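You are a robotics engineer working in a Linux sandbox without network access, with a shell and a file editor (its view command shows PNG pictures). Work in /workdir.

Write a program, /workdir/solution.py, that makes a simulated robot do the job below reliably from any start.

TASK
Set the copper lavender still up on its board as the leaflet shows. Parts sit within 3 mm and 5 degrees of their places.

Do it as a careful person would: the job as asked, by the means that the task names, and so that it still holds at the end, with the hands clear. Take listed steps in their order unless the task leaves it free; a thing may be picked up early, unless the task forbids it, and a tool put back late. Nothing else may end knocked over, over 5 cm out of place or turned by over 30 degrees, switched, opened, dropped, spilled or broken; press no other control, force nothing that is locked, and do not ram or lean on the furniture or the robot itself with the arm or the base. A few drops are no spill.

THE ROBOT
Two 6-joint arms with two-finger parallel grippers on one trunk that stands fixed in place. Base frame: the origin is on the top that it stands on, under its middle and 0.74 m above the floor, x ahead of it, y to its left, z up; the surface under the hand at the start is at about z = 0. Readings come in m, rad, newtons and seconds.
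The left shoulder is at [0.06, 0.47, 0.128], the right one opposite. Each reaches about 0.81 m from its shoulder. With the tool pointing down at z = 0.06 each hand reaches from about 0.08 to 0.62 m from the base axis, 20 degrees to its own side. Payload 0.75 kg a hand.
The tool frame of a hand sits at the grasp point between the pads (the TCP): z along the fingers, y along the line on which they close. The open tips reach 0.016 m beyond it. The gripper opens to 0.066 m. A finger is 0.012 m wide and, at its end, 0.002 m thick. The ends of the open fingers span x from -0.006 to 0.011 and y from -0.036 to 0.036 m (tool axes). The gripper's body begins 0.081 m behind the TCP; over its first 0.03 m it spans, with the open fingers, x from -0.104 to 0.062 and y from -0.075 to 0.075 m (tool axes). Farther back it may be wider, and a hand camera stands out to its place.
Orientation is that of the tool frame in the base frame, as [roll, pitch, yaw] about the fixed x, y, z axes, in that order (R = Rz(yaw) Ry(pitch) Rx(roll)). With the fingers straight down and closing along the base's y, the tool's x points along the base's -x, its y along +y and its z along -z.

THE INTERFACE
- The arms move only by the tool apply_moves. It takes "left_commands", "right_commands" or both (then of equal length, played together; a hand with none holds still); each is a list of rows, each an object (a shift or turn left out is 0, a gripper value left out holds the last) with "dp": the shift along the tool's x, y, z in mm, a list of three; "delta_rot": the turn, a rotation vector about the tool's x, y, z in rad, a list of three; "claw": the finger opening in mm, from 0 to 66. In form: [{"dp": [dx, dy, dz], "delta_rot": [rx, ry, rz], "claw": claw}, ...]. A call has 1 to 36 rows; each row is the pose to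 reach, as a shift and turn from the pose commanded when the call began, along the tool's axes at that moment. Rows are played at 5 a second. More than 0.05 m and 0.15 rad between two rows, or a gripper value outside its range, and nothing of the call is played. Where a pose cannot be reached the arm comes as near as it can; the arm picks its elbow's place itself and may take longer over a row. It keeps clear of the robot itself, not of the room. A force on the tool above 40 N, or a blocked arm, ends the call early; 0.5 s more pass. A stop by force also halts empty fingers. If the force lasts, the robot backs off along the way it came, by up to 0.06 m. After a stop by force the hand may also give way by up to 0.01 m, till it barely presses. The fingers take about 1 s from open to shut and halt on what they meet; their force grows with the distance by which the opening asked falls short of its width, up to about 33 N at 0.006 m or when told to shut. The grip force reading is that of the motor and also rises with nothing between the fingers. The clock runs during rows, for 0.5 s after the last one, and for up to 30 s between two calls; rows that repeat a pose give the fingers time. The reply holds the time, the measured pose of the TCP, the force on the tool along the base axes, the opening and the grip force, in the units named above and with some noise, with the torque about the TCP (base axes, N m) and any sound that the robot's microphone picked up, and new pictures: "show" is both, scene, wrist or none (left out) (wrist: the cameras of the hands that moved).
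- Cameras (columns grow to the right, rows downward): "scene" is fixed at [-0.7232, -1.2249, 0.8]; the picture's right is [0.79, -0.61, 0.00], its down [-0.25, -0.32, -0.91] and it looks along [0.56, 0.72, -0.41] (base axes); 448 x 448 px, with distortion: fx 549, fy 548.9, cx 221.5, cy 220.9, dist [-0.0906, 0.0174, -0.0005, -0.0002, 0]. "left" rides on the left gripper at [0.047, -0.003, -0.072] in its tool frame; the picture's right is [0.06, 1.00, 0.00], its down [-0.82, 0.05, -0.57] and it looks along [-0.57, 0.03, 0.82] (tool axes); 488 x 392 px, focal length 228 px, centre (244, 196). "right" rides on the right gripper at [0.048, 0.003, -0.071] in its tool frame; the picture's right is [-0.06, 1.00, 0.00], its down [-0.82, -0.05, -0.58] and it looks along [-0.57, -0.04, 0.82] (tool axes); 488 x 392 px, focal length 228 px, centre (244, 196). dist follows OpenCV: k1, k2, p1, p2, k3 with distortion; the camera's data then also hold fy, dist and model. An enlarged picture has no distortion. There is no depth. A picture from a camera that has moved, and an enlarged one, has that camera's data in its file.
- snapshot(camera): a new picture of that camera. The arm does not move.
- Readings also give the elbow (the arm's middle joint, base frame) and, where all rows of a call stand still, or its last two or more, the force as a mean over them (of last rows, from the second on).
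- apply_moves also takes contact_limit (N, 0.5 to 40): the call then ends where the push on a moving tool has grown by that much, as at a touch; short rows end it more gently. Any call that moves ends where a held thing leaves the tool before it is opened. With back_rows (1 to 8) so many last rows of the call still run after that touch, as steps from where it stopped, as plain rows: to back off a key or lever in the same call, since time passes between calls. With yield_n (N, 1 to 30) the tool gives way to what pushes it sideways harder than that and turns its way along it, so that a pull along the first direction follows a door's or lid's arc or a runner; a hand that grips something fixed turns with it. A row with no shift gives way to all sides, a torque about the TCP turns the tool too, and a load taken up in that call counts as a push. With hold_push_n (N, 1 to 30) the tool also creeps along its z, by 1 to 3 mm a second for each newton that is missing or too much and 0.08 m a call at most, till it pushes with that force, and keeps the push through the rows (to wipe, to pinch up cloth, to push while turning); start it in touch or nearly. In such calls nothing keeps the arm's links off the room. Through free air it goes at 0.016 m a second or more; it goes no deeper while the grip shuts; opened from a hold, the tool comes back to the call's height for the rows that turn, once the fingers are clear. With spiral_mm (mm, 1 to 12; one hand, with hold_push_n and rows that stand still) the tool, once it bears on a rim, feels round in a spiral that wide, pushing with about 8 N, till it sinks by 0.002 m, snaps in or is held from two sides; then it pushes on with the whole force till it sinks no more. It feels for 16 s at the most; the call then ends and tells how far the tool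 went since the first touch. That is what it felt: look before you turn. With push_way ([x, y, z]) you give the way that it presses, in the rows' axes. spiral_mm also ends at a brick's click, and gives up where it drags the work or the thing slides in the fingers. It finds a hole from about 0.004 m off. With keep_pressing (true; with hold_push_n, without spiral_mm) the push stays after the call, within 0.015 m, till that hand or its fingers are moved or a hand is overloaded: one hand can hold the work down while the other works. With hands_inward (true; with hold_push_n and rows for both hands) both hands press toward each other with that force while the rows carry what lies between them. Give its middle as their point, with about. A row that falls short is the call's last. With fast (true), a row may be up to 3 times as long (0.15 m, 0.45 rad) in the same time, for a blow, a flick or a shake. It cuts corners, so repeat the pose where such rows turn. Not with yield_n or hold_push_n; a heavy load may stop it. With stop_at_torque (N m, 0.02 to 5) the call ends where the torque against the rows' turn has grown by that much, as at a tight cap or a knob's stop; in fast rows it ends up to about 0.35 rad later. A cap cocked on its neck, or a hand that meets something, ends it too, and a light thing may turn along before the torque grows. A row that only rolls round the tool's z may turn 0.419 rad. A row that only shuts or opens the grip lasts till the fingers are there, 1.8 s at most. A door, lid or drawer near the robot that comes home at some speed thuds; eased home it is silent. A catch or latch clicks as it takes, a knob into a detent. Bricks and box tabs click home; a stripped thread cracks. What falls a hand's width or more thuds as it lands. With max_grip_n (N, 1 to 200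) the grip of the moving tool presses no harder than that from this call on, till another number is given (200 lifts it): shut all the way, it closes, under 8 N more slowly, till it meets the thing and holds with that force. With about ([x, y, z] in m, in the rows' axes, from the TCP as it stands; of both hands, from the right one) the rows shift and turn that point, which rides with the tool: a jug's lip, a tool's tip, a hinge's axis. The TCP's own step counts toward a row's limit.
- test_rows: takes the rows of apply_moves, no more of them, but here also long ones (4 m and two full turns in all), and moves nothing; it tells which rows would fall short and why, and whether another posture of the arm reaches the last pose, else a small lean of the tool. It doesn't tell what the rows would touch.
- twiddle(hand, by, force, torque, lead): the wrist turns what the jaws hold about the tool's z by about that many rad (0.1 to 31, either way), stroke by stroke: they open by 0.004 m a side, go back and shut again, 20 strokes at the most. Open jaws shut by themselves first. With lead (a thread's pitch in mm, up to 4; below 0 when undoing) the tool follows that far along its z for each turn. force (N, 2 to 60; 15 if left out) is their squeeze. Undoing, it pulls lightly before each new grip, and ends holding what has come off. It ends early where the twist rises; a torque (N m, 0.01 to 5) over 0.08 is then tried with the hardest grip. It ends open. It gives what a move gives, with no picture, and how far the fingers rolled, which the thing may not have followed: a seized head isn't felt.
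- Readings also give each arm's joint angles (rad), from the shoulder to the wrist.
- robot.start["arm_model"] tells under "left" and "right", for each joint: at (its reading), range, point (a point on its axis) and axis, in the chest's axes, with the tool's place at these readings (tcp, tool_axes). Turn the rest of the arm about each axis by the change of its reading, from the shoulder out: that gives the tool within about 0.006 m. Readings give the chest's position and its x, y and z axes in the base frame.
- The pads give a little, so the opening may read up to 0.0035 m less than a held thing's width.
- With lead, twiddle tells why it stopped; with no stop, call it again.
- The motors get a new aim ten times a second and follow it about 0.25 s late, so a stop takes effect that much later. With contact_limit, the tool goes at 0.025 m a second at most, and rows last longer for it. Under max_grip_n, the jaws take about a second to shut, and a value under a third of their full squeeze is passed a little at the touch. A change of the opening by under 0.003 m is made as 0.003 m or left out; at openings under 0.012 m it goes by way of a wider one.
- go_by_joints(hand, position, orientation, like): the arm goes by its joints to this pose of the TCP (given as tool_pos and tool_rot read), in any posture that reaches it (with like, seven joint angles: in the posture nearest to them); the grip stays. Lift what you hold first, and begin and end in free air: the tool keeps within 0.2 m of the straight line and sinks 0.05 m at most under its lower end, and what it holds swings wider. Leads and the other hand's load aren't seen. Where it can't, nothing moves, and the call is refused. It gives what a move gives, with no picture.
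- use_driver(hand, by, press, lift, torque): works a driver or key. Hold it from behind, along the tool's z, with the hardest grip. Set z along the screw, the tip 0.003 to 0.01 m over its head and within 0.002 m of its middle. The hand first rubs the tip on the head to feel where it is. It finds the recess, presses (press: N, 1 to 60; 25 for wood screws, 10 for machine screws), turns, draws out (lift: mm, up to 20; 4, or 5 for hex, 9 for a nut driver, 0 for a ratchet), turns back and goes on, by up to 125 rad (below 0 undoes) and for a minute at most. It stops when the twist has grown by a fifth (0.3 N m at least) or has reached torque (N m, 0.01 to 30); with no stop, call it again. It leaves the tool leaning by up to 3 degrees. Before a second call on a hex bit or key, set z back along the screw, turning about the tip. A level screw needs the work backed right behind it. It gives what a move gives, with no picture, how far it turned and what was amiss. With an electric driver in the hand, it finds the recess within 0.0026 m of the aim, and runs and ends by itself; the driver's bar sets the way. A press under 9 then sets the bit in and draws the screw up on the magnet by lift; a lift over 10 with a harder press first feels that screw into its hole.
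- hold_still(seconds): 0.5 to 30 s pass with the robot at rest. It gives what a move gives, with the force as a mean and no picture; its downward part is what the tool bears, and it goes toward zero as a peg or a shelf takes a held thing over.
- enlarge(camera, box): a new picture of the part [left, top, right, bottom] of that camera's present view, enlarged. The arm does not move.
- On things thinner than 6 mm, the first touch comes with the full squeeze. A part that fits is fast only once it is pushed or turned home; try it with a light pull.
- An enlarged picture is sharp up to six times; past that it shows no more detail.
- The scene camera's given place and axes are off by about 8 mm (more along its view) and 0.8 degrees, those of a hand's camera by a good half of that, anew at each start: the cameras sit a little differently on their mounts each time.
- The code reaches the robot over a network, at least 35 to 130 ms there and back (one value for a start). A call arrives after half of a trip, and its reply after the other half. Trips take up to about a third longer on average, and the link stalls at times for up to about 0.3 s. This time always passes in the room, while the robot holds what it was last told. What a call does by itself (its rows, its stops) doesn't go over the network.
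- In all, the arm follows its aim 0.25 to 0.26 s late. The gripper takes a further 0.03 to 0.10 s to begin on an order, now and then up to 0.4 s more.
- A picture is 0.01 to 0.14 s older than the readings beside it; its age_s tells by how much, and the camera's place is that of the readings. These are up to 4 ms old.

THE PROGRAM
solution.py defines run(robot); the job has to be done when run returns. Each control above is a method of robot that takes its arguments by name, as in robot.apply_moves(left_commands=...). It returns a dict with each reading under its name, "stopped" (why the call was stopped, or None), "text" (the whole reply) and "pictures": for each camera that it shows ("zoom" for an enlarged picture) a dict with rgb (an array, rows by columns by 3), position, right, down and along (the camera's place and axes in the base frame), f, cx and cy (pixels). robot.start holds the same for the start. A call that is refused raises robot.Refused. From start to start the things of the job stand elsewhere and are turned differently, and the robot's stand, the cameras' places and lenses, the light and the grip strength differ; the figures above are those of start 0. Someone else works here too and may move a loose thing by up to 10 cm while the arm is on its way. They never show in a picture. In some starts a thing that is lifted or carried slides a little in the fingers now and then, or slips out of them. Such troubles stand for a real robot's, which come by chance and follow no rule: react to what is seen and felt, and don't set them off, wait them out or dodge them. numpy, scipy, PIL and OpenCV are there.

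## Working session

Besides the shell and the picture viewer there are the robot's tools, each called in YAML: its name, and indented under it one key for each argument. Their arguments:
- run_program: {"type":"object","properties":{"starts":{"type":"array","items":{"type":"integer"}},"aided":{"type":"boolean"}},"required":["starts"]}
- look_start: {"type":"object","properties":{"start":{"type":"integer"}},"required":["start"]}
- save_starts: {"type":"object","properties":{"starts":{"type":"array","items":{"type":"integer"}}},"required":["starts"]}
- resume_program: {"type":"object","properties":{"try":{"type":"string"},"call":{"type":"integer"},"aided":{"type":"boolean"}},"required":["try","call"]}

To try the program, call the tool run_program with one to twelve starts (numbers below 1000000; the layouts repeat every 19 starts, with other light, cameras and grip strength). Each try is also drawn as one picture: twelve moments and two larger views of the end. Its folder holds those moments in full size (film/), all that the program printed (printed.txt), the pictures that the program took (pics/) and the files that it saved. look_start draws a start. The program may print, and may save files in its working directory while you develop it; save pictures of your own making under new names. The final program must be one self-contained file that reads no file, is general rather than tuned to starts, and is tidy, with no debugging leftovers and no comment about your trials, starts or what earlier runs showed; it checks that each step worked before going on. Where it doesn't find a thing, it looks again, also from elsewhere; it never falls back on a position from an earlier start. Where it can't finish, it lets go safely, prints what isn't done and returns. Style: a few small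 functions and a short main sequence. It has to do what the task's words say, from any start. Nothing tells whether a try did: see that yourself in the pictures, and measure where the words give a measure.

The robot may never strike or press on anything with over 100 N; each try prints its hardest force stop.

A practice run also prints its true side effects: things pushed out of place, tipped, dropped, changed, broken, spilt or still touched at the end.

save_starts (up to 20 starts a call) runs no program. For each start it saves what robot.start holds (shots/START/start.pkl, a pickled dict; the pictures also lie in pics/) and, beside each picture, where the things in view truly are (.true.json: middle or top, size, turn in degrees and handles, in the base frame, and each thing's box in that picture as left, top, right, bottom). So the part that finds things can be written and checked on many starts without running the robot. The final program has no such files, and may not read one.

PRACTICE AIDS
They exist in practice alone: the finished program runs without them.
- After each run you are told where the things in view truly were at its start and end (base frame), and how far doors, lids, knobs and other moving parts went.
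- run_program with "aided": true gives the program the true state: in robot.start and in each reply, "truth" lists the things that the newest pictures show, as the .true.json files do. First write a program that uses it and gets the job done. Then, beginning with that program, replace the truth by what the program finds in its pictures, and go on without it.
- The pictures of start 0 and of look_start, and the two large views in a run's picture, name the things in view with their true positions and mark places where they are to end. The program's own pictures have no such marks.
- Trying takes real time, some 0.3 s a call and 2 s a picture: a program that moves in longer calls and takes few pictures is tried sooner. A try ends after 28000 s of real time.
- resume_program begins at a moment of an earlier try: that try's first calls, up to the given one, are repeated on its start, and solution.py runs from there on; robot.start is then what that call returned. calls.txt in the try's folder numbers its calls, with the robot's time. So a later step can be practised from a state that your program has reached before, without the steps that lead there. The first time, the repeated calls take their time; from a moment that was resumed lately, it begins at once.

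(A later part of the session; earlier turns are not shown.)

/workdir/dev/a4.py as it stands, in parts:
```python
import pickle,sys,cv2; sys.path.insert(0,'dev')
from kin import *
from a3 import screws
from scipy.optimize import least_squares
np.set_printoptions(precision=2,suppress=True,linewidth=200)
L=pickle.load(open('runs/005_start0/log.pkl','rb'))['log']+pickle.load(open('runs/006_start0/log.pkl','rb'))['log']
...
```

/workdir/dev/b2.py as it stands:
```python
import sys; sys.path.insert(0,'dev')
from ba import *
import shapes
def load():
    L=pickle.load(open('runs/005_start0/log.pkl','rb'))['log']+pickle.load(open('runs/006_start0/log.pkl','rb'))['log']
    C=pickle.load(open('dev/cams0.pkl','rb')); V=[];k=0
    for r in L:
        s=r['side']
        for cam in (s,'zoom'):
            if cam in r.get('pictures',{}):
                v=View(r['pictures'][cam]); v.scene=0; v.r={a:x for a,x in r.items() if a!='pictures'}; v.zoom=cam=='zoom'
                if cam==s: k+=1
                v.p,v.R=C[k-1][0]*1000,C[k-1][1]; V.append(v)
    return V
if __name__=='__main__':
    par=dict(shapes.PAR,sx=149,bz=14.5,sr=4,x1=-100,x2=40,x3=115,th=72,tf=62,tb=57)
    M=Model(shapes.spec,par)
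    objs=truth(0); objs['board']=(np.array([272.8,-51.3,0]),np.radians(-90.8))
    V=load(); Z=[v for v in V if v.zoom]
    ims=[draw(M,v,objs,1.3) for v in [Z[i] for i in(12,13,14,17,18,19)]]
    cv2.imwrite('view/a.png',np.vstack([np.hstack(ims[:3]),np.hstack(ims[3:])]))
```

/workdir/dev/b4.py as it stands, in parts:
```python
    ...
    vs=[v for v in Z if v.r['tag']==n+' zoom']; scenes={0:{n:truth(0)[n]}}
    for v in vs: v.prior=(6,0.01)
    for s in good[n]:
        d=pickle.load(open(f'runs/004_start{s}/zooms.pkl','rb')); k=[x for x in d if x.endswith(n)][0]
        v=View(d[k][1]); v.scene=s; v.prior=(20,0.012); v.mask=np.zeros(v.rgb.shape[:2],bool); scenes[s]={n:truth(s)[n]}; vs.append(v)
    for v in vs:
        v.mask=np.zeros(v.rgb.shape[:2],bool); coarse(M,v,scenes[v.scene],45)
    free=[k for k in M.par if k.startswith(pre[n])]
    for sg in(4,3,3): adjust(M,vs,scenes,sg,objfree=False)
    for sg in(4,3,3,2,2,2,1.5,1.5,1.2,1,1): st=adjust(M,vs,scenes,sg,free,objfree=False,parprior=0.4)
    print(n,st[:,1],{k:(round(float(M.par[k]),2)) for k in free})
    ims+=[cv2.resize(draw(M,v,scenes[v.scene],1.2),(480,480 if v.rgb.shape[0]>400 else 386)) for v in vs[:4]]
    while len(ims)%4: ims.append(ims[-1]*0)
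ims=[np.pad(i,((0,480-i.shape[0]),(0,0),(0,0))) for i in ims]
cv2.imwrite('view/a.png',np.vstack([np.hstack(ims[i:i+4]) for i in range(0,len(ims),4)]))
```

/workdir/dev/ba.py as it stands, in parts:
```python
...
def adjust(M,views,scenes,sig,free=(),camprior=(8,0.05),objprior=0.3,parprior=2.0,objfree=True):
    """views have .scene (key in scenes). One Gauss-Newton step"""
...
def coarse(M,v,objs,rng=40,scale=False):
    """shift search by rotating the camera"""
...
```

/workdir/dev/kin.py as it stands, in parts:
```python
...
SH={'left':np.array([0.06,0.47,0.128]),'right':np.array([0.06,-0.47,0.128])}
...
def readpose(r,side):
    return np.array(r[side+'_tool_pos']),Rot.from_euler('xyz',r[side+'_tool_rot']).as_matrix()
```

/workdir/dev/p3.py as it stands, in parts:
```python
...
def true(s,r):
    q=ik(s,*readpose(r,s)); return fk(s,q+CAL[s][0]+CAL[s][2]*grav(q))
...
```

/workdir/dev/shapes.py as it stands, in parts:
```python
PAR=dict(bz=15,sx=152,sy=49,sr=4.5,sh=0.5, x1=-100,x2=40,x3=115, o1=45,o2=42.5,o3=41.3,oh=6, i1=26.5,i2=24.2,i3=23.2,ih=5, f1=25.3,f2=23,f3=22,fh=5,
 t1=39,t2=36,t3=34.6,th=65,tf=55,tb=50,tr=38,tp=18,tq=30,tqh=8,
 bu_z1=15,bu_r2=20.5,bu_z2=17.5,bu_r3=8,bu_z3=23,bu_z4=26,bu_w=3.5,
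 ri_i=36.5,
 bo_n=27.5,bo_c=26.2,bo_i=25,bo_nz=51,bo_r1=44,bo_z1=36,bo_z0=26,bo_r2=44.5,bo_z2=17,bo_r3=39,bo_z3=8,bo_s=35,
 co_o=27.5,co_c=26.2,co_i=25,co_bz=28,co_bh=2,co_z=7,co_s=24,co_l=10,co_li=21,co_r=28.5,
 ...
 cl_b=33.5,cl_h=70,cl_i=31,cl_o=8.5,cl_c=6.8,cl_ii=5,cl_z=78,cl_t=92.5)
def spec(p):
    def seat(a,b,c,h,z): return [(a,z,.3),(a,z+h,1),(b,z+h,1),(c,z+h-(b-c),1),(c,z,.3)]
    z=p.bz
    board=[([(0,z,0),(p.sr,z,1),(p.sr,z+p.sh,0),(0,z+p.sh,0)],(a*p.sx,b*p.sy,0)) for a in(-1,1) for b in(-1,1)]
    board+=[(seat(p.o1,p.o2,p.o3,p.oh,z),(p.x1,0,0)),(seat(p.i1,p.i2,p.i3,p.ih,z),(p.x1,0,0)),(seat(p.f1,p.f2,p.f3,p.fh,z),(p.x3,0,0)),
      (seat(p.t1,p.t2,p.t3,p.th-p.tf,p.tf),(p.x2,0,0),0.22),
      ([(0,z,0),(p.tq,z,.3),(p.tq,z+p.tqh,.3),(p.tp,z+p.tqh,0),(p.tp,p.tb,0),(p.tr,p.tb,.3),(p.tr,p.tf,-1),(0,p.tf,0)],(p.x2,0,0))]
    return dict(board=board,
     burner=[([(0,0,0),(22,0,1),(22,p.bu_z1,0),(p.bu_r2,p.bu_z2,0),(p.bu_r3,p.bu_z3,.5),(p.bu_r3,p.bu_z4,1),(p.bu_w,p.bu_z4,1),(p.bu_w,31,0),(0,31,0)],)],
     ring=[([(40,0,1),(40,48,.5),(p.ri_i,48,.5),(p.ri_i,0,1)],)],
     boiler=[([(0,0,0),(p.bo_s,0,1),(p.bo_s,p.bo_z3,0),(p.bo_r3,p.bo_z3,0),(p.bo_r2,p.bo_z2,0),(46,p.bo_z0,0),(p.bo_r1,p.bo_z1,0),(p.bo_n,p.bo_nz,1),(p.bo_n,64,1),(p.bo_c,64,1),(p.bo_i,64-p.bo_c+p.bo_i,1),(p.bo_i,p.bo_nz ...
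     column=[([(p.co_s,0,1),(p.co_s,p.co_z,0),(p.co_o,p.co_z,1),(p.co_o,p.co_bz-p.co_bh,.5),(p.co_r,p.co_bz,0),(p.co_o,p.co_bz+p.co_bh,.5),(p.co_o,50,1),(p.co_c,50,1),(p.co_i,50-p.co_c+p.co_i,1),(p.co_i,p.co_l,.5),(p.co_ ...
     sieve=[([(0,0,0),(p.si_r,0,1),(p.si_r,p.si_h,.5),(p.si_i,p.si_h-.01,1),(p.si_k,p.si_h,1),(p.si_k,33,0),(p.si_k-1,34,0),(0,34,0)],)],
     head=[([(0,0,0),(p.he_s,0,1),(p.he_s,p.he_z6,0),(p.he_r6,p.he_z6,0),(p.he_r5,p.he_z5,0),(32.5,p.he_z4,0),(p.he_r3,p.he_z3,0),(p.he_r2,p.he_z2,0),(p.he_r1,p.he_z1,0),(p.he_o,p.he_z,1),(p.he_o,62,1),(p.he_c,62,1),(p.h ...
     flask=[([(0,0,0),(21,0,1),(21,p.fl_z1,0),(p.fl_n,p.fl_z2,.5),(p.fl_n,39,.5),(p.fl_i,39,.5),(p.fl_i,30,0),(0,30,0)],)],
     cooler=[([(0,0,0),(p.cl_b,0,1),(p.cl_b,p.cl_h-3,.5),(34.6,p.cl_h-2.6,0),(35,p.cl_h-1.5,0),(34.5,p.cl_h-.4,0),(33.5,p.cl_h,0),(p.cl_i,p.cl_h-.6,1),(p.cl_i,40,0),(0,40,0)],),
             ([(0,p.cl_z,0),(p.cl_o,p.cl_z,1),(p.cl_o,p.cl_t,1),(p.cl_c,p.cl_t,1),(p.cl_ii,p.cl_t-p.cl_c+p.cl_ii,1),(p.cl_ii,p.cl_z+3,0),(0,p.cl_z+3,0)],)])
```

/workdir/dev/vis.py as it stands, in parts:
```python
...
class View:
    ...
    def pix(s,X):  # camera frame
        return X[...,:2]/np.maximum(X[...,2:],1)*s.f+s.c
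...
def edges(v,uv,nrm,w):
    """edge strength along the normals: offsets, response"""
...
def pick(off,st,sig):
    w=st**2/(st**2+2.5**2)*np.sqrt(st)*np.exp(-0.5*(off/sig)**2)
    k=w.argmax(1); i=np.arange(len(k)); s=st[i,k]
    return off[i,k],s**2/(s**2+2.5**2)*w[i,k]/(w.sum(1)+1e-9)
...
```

View /workdir/view/a.png

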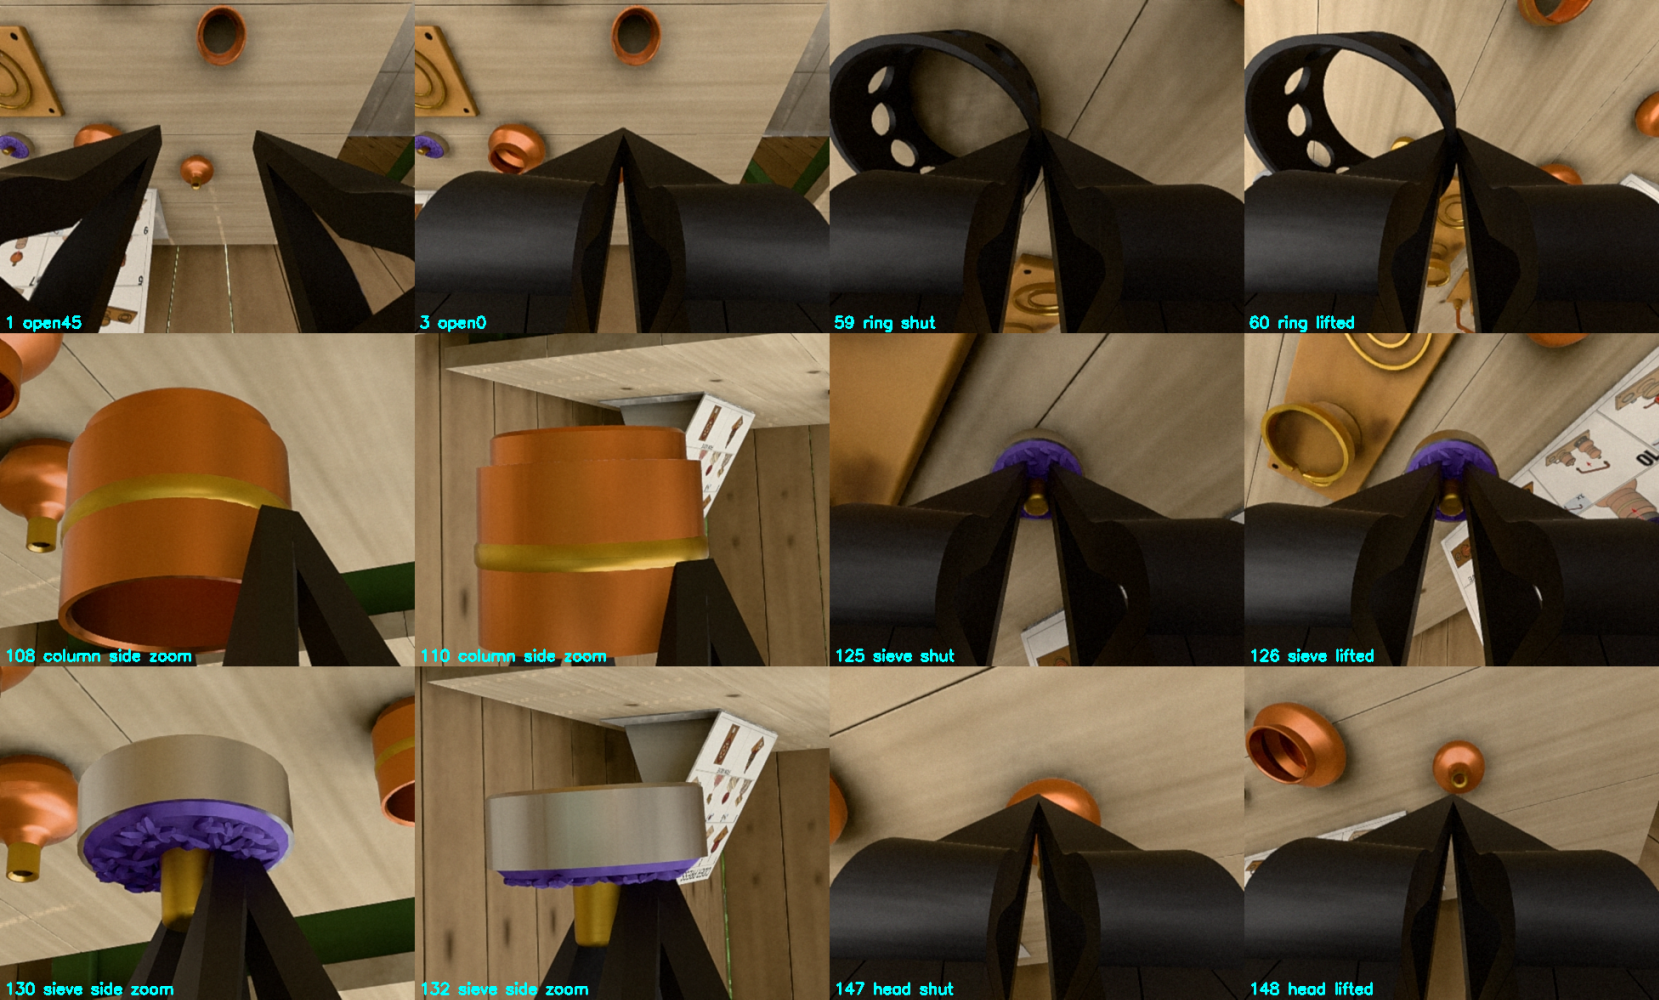

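```bash
cd /workdir && python3 - <<'E'
import pickle,cv2,numpy as np
L=pickle.load(open('runs/007_start0/log.pkl','rb'))['log']
def show(im,sc,x0=0,y0=0,x1=488,y1=392):
    im=(255*(im[:,:,::-1]/255.)**0.55).astype(np.uint8); im=cv2.resize(im[y0:y1,x0:x1],None,fx=sc,fy=sc,interpolation=cv2.INTER_CUBIC)
    for x in range(-(-x0//20)*20,x1,20):
        for y in range(-(-y0//20)*20,y1,20): cv2.circle(im,(int((x-x0)*sc),int((y-y0)*sc)),1,(0,0,255),-1)
        if x%40==0: cv2.putText(im,str(x),(int((x-x0)*sc)-12,12),0,0.4,(255,0,0),1)
    for y in range(-(-y0//20)*20,y1,20): cv2.putText(im,str(y),(0,int((y-y0)*sc)+4),0,0.4,(255,0,0),1)
    return im
a=[show(L[i]['pictures']['left']['rgb'],2,0,120) for i in(0,1,2)]
b=np.hstack([show(L[14]['pictures']['zoom']['rgb'],2,150,60,340,332),show(L[24]['pictures']['zoom']['rgb'],2,100,60,398,332)])
cv2.imwrite('view/a.png',np.vstack([np.hstack(a[:2]),np.hstack([a[2],b])]))
print([L[i]['left_gripper_width'] for i in range(5)])
E
```

```text
[0.066, 0.045, 0.02, 0.0, 0.066]
```

View /workdir/view/a.png

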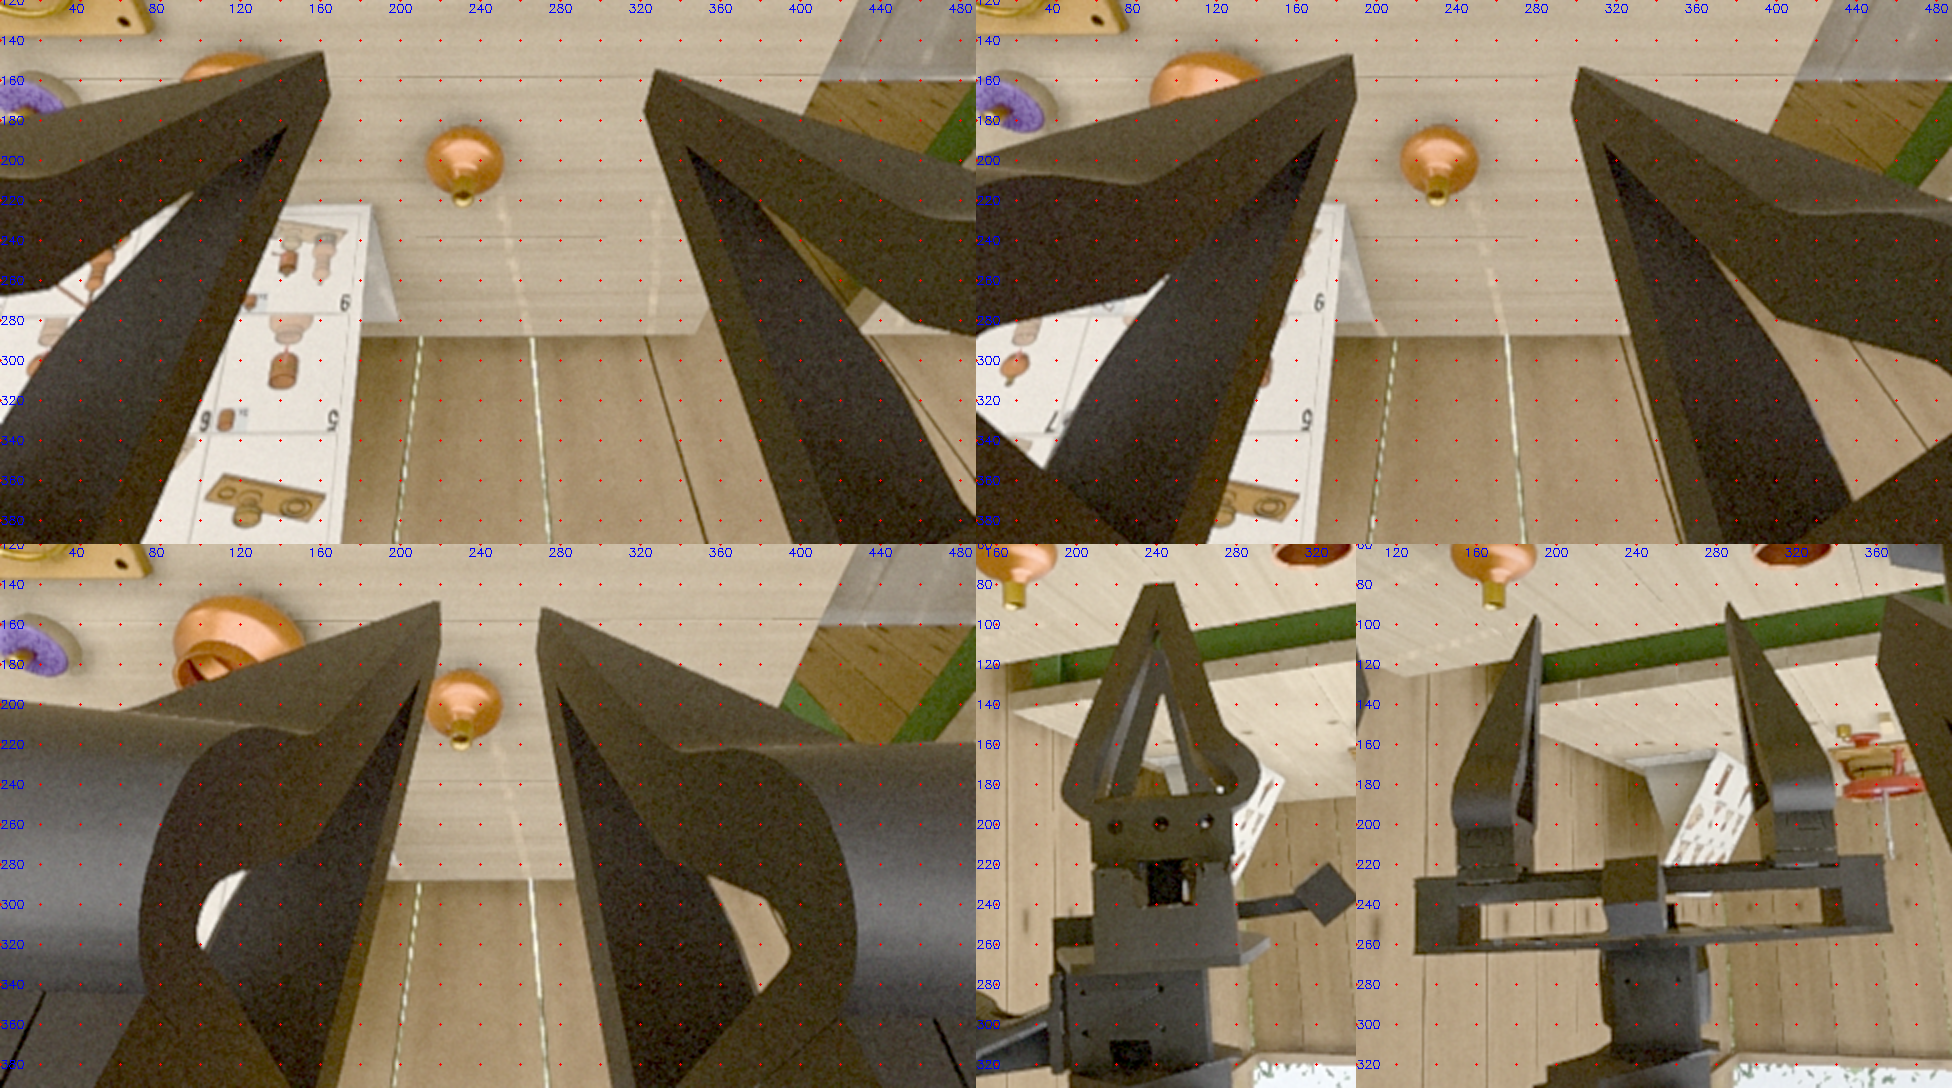

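```bash
cd /workdir && cat > dev/f1.py <<'E'
import sys; sys.path.insert(0,'dev')
from vis import *
from kin import *
import pickle
from scipy.optimize import least_squares
np.set_printoptions(precision=2,suppress=True,linewidth=200)
G=[]
def mk(r,s):
    v=View(r['pictures'][s]); p,R=readpose(r,s); v.p=R.T@(v.p-p*1000); v.R=R.T@v.R; v.w=r[s+'_gripper_width']*1000; return v
for k in range(19):
    r=pickle.load(open(f'shots/{k}/start.pkl','rb'))
    for s in SH: G.append([mk(r,s)])
print([np.round(g[0].p,1).tolist() for g in G[:8]])
L=pickle.load(open('runs/007_start0/log.pkl','rb'))['log']
G[0]+=[mk(L[i],'left') for i in(0,1,2)]
f=np.array([8,0.3,16, -1,0.2,15.5, 0.37,0.33, -0.37,0.04, 1.5])
def pts(f,w):
    A,B=f[:3],f[3:6]; t=np.linspace(3,36,14)[:,None]; u=np.linspace(.15,.85,5)[:,None]
    d1=np.array([f[6],f[7],-1]); d2=np.array([f[8],f[9],-1])
    P=np.vstack([A+[0,f[10],0]+t*d1,A+u*(B-A),B+t*1.3*d2])+[0,w/2,0]; T=np.vstack([np.tile(-d1,(14,1)),np.tile(B-A,(5,1)),np.tile(d2,(14,1))])
    return np.vstack([P,P*[1,-1,1]]),np.vstack([T,-T*[1,-1,1]])
def prj(v,m,P): return v.pix((P-v.p-m[:3])@(Rot.from_rotvec(m[3:]).as_matrix()@v.R))
def nrm(v,m,P,T):
    uv=prj(v,m,P); t=prj(v,m,P+.01*T)-uv; t/=np.linalg.norm(t,axis=1,keepdims=True); return uv,t[:,::-1]*[1,-1]
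M=np.zeros((len(G),6))
for i,g in enumerate(G):
    v=g[0]; P,T=pts(f,v.w); best=(-1,)
    for dx in np.arange(-8,8.1,1):
      for dy in np.arange(-8,8.1,1):
        for dz in(-5,-2.5,0,2.5,5):
            m=np.r_[v.R@[dx,dy,dz],0,0,0]; uv,n=nrm(v,m,P,T); a=(uv+3*n).astype(np.float32); b=(uv-3*n).astype(np.float32)
            sc=np.abs(np.tanh((cv2.remap(v.lab[...,0],a[:,:1],a[:,1:],1)-cv2.remap(v.lab[...,0],b[:,:1],b[:,1:],1))/20).mean())
            if sc>best[0]: best=(sc,m)
    M[i]=best[1]
for sg in(4,3,2,1.5,1,1):
    obs=[]
    for i,g in enumerate(G):
        for v in g:
            P,T=pts(f,v.w); uv,n=nrm(v,M[i],P,T); off,st=edges(v,uv,n,np.ceil(2.5*sg)); off,w=pick(off,st*(st>5),sg); obs.append((i,v,uv+n*off[:,None],n,np.sqrt(w)))
    def res(x):
        m=x[11:].reshape(-1,6)
        return np.r_[np.concatenate([((prj(v,m[i],pts(x[:11],v.w)[0])-e)*n).sum(1)*w/0.3 for i,v,e,n,w in obs]),(m/[2.5,2.5,2.5,.005,.005,.005]).ravel()]
    sol=least_squares(res,np.r_[f,M.ravel()],loss='soft_l1',max_nfev=6,x_scale='jac'); f=sol.x[:11]; M=sol.x[11:].reshape(-1,6)
    print(f,np.median(np.abs(sol.fun))*.3)
print(M[:2]*[1,1,1,1000,1000,1000]); print(M.std(0)*[1,1,1,1000,1000,1000],np.abs(M).max(0))
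E
time python3 dev/f1.py
python3 - <<'E'
import re
s=open('/workdir/dev/shapes.py').read()
s=s.replace("def spec(p):","""PAR.update(bo_n=28.5,bo_c=26.8,bo_i=25.6,bo_nz=48,bo_z3=8,bo_s=35.2,co_o=28.5,co_c=26.8,co_i=25.6,co_z=8,co_s=24.7,co_r=29.3,co_li=22,co_bz=29,co_bh=3,bu_z1=14,bu_r2=21,bu_z2=16,bu_z3=21.4,bu_z4=25.4,he_o=8.8,he_c=7.3,he_i=5.3,he_s=24.7,he_z6=6,cl_o=8.8,cl_c=7.3,cl_ii=5.3)
BZ=[8,14,20,26,30,33,36]; HZ=[6,11,16,20,24,28,31,34,38,41]
PAR.update({f'bo_k{z}':r for z,r in zip(BZ,[41,44,45.6,46,45.5,44.5,41.5])}); PAR.update({f'he_k{z}':r for z,r in zip(HZ,[27.5,30,31.8,32.5,32,30.3,28,23,16,11.5])})
for k in 'bo_r1 bo_z1 bo_z0 bo_r2 bo_z2 bo_r3 he_r1 he_z1 he_r2 he_z2 he_r3 he_z3 he_z4 he_r5 he_z5 he_r6 co_o'.split(): PAR.pop(k)
def spec(p):
    p.co_o=28.5""")
s=s.replace("(p.bo_r3,p.bo_z3,0),(p.bo_r2,p.bo_z2,0),(46,p.bo_z0,0),(p.bo_r1,p.bo_z1,0),","*[(46 if z==26 else getattr(p,f'bo_k{z}'),p.bo_z3 if z==8 else z,z==8) for z in BZ],")
s=s.replace("(p.he_r6,p.he_z6,0),(p.he_r5,p.he_z5,0),(32.5,p.he_z4,0),(p.he_r3,p.he_z3,0),(p.he_r2,p.he_z2,0),(p.he_r1,p.he_z1,0),","*[(32.5 if z==20 else getattr(p,f'he_k{z}'),p.he_z6 if z==6 else z,z==6) for z in HZ],")
open('/workdir/dev/shapes.py','w').write(s)
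s=open('/workdir/dev/b4.py').read()
s=s.replace("    for v in vs:\n        v.mask=np.zeros(v.rgb.shape[:2],bool); coarse(M,v,scenes[v.scene],45)","""    for v in vs:
        v.mask=np.zeros(v.rgb.shape[:2],bool); coarse(M,v,scenes[v.scene],45)
    for i,r in enumerate(L7):
        if r['tag']==n+' side zoom' and n!='head':
            v=View(r['pictures']['zoom']); p,R=true('right',r); p0,R0=readpose(r,'right'); v.p=R@R0.T@(v.p-p0*1000)+p*1000; v.R=R@R0.T@v.R
            v.scene=100+i; v.prior=(15,0.08); scenes[v.scene]={n:(np.array(r['X'])*1000-[0,0,HT[n]/2],0)}
            if n=='ring': v.mask=np.zeros(v.rgb.shape[:2],bool)
            coarse(M,v,scenes[v.scene],70); vs.insert(0,v)
            for sg in(6,6,5): adjust(M,[v],{v.scene:scenes[v.scene]},sg,objfree=False)""")
s=s.replace("ims=[]","""ims=[]
from kin import *
exec(open('dev/p3.py').read())
L7=pickle.load(open('runs/007_start0/log.pkl','rb'))['log']; HT=dict(burner=31,ring=48,boiler=64,column=50,sieve=34)""")
s=s.replace("(480,480 if v.rgb.shape[0]>400 else 386)","(400,400 if v.rgb.shape[0]>400 else 322)").replace("480-i.shape","400-i.shape")
open('/workdir/dev/b4.py','w').write(s)
E
python3 dev/b4.py boiler column head sieve ring burner flask cooler; python3 dev/b4.py boiler head sieve cooler >/dev/null
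```

```text
[[47.2, -3.5, -71.1], [47.5, 2.8, -72.0], [48.2, -3.3, -70.9], [47.3, 3.2, -72.3], [46.6, -2.8, -71.0], [47.9, 2.9, -72.2], [46.5, -3.2, -71.2], [47.8, 2.8, -72.2]]
[ 8.09 -0.9  16.48 -1.11 -0.03 17.71  0.35  0.06 -0.31  0.06  1.77] 0.7187815610331647
[ 8.12 -0.81 16.55 -1.12 -0.03 17.73  0.35  0.07 -0.31  0.06  2.  ] 0.607211595811088
[ 8.12 -0.75 16.52 -1.14 -0.04 17.72  0.35  0.06 -0.31  0.06  2.02] 0.4748819877558661
[ 8.12 -0.74 16.53 -1.14 -0.05 17.72  0.35  0.06 -0.31  0.06  2.04] 0.455216769900406
[ 8.17 -0.46 16.61 -1.3  -0.16 17.61  0.33  0.06 -0.3   0.07  2.47] 0.25922459804323006
[ 8.11 -0.35 16.64 -1.25 -0.22 17.13  0.32  0.09 -0.3   0.07  2.88] 0.17188831574807678
[[ 1.2   2.67 -2.43 -7.96 -8.54 14.77]
 [ 1.68 -0.37  3.06 -2.81 -4.59  1.46]]
[3.58 2.99 4.39 5.13 8.64 6.34] [7.71 6.17 9.27 0.01 0.03 0.02]
real	0m21.406s
user	0m24.490s
sys	0m0.269s
Traceback (most recent call last):
  File "/workdir/dev/b4.py", line 23, in <module>
    v=View(r['pictures']['zoom']); p,R=true('right',r); p0,R0=readpose(r,'right'); v.p=R@R0.T@(v.p-p0*1000)+p*1000; v.R=R@R0.T@v.R
                                       ~~~~^^^^^^^^^^^
  File "<string>", line 6, in true
  File "/workdir/dev/kin.py", line 23, in readpose
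    return np.array(r[side+'_tool_pos']),Rot.from_euler('xyz',r[side+'_tool_rot']).as_matrix()
                    ~^^^^^^^^^^^^^^^^^^
KeyError: 'right_tool_pos'
Traceback (most recent call last):
  File "/workdir/dev/b4.py", line 23, in <module>
    v=View(r['pictures']['zoom']); p,R=true('right',r); p0,R0=readpose(r,'right'); v.p=R@R0.T@(v.p-p0*1000)+p*1000; v.R=R@R0.T@v.R
                                       ~~~~^^^^^^^^^^^
  File "<string>", line 6, in true
  File "/workdir/dev/kin.py", line 23, in readpose
    return np.array(r[side+'_tool_pos']),Rot.from_euler('xyz',r[side+'_tool_rot']).as_matrix()
                    ~^^^^^^^^^^^^^^^^^^
KeyError: 'right_tool_pos'
```

View /workdir/view/a.png

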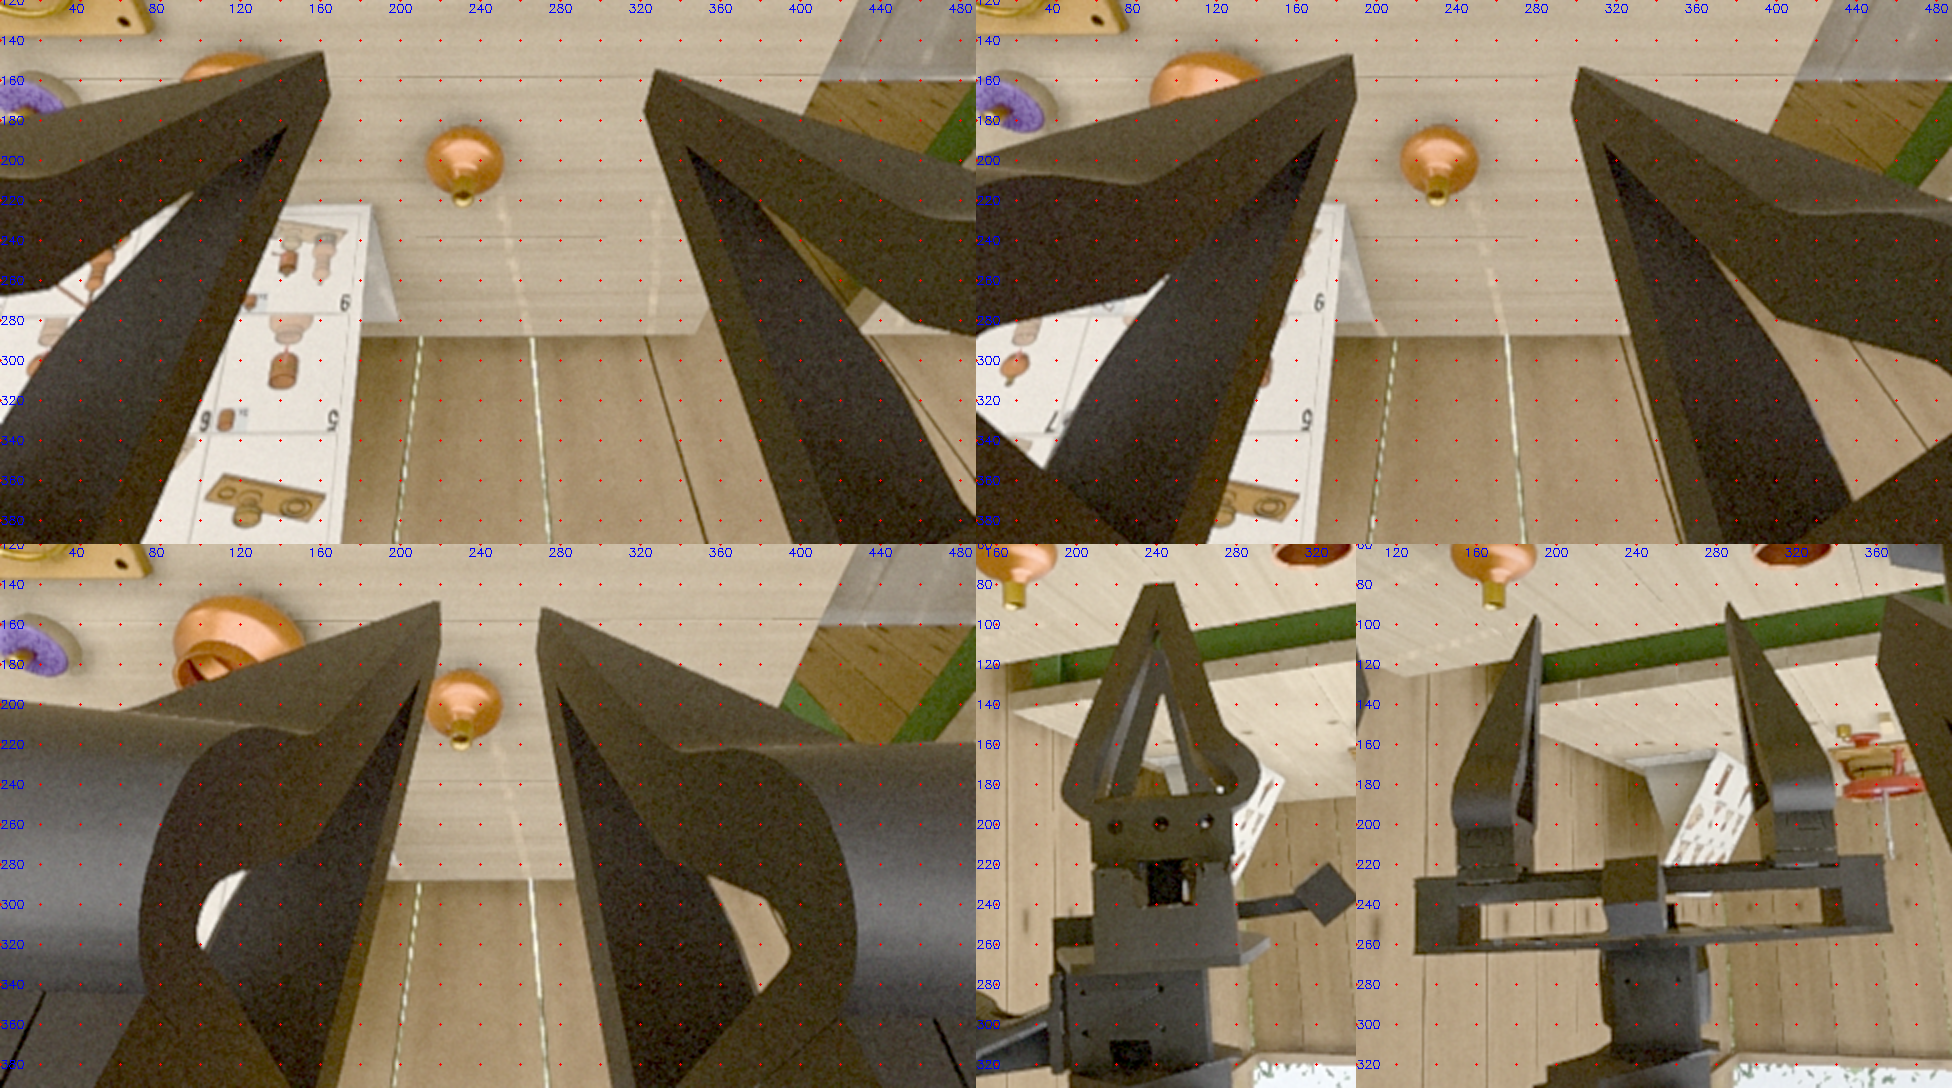

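```bash
cd /workdir; ls; ls dev runs; wc -l dev/*.py; cat dev/base.py dev/kin.py
```

```text
dev
pics
runs
shots
solution.py
start0
view
dev:
a1.py
a2.py
a3.py
a4.py
b1.py
b2.py
b3.py
b4.py
ba.py
base.py
cams0.pkl
f1.py
kin.py
m2.py
mont.py
mt.py
mz.py
p1.py
p2.py
p3.py
par1.pkl
shapes.py
vis.py

runs:
002_start1
003_start2
004_start1
004_start10
004_start14
004_start5
005_start0
006_start0
007_start0
   21 dev/a1.py
   21 dev/a2.py
   37 dev/a3.py
   46 dev/a4.py
   17 dev/b1.py
   21 dev/b2.py
   17 dev/b3.py
   35 dev/b4.py
  104 dev/ba.py
   31 dev/base.py
   45 dev/f1.py
   23 dev/kin.py
    7 dev/m2.py
   18 dev/mont.py
   12 dev/mt.py
   10 dev/mz.py
   31 dev/p1.py
   39 dev/p2.py
   52 dev/p3.py
   32 dev/shapes.py
   79 dev/vis.py
  698 total
import numpy as np, pickle, time
from scipy.spatial.transform import Rotation as Rot
SH={'left':np.array([0.06,0.47,0.128]),'right':np.array([0.06,-0.47,0.128])}
def toolR(yaw,tilt=0.0):
    return Rot.from_euler('z',yaw).as_matrix()@Rot.from_euler('y',-tilt).as_matrix()@np.diag([-1.,1,-1])
def radial(side,p):
    d=np.array(p[:2])-SH[side][:2]; return np.arctan2(d[1],d[0])
LOG=[]
def keep(tag,r,**kw):
    d={k:v for k,v in r.items() if k not in('arm_model',)}
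    d['tag']=tag; d.update(kw); LOG.append(d); return r
class Arm:
    def __init__(s,robot,side):
        s.robot,s.side=robot,side
        s.p=np.array(robot.start[side+'_tool_pos']); s.R=Rot.from_euler('xyz',robot.start[side+'_tool_rot']).as_matrix()
    def jump(s,p,R):
        r=s.robot.go_by_joints(hand=s.side,position=list(map(float,p)),orientation=list(map(float,Rot.from_matrix(R).as_euler('xyz'))))
        s.p,s.R=np.array(p,float),R
        return r
    def move(s,p,R=None,claw=None,step=0.03,hold=2,tag='',**kw):
        R=s.R if R is None else R
        d=s.R.T@(np.array(p)-s.p); w=Rot.from_matrix(s.R.T@R).as_rotvec()
        n=int(max(1,np.ceil(np.linalg.norm(d)/step),np.ceil(np.linalg.norm(w)/0.12)))
        rows=[{'dp':list(map(float,d*1000*min(1,(i+1)/n))),'delta_rot':list(map(float,w*min(1,(i+1)/n)))} for i in range(min(36,n+hold))]
        if claw is not None:
            for x in rows: x['claw']=claw
        r=s.robot.apply_moves(**{s.side+'_commands':rows},**kw)
        s.p,s.R=np.array(p,float),R
        return keep(tag,r,side=s.side,cmd_p=s.p.copy(),cmd_R=s.R.copy())
def save(robot):
    pickle.dump({'start':robot.start,'log':LOG},open('log.pkl','wb'))
import numpy as np
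from scipy.spatial.transform import Rotation as Rot
SH={'left':np.array([0.06,0.47,0.128]),'right':np.array([0.06,-0.47,0.128])}
def Rz(a): c,s=np.cos(a),np.sin(a); return np.array([[c,-s,0],[s,c,0],[0,0,1.]])
def Ry(a): c,s=np.cos(a),np.sin(a); return np.array([[c,0,s],[0,1.,0],[-s,0,c]])
def Rx(a): c,s=np.cos(a),np.sin(a); return np.array([[1.,0,0],[0,c,-s],[0,s,c]])
UP=np.array([0.05955,0,0.3]); FORE=0.3; HAND=0.1998
def fk(side,q,full=False):
    R1=Rz(q[0]); R2=R1@Ry(q[1]); e=SH[side]+R2@UP; R3=R2@Ry(q[2]); w=e+R3[:,2]*FORE
    R4=R3@Rz(q[3]); R5=R4@Ry(q[4]); R=R5@Rz(q[5]); p=w+R[:,2]*HAND
    if full: return p,R,[SH[side],SH[side],e,w,w,w],[R1[:,2],R1[:,1],R1[:,1],R3[:,2],R4[:,1],R[:,2]]
    return p,R
def ik(side,p,R):
    w=p-R[:,2]*HAND-SH[side]; a=np.arctan2(w[1],w[0]); r=np.hypot(w[0],w[1]); d=np.hypot(r,w[2]); L=np.linalg.norm(UP)
    up=np.arctan2(r,w[2])-np.arccos(np.clip((L*L+d*d-FORE**2)/(2*L*d),-1,1))
    q2=up-np.arctan2(UP[0],UP[2]); q3=np.arctan2(r-L*np.sin(up),w[2]-L*np.cos(up))-q2
    M=(Rz(a)@Ry(q2+q3)).T@R
    return np.array([a,q2,q3,np.arctan2(M[1,2],M[0,2]),np.arccos(np.clip(M[2,2],-1,1)),np.arctan2(M[2,1],-M[2,0])])
def readq(r,side):
    j=r[side+'_joint angles']; s=-1 if side=='left' else 1
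    return np.array([s*j[0],j[1],j[3],s*j[4],j[5],s*j[6]])
def readpose(r,side):
    return np.array(r[side+'_tool_pos']),Rot.from_euler('xyz',r[side+'_tool_rot']).as_matrix()
```

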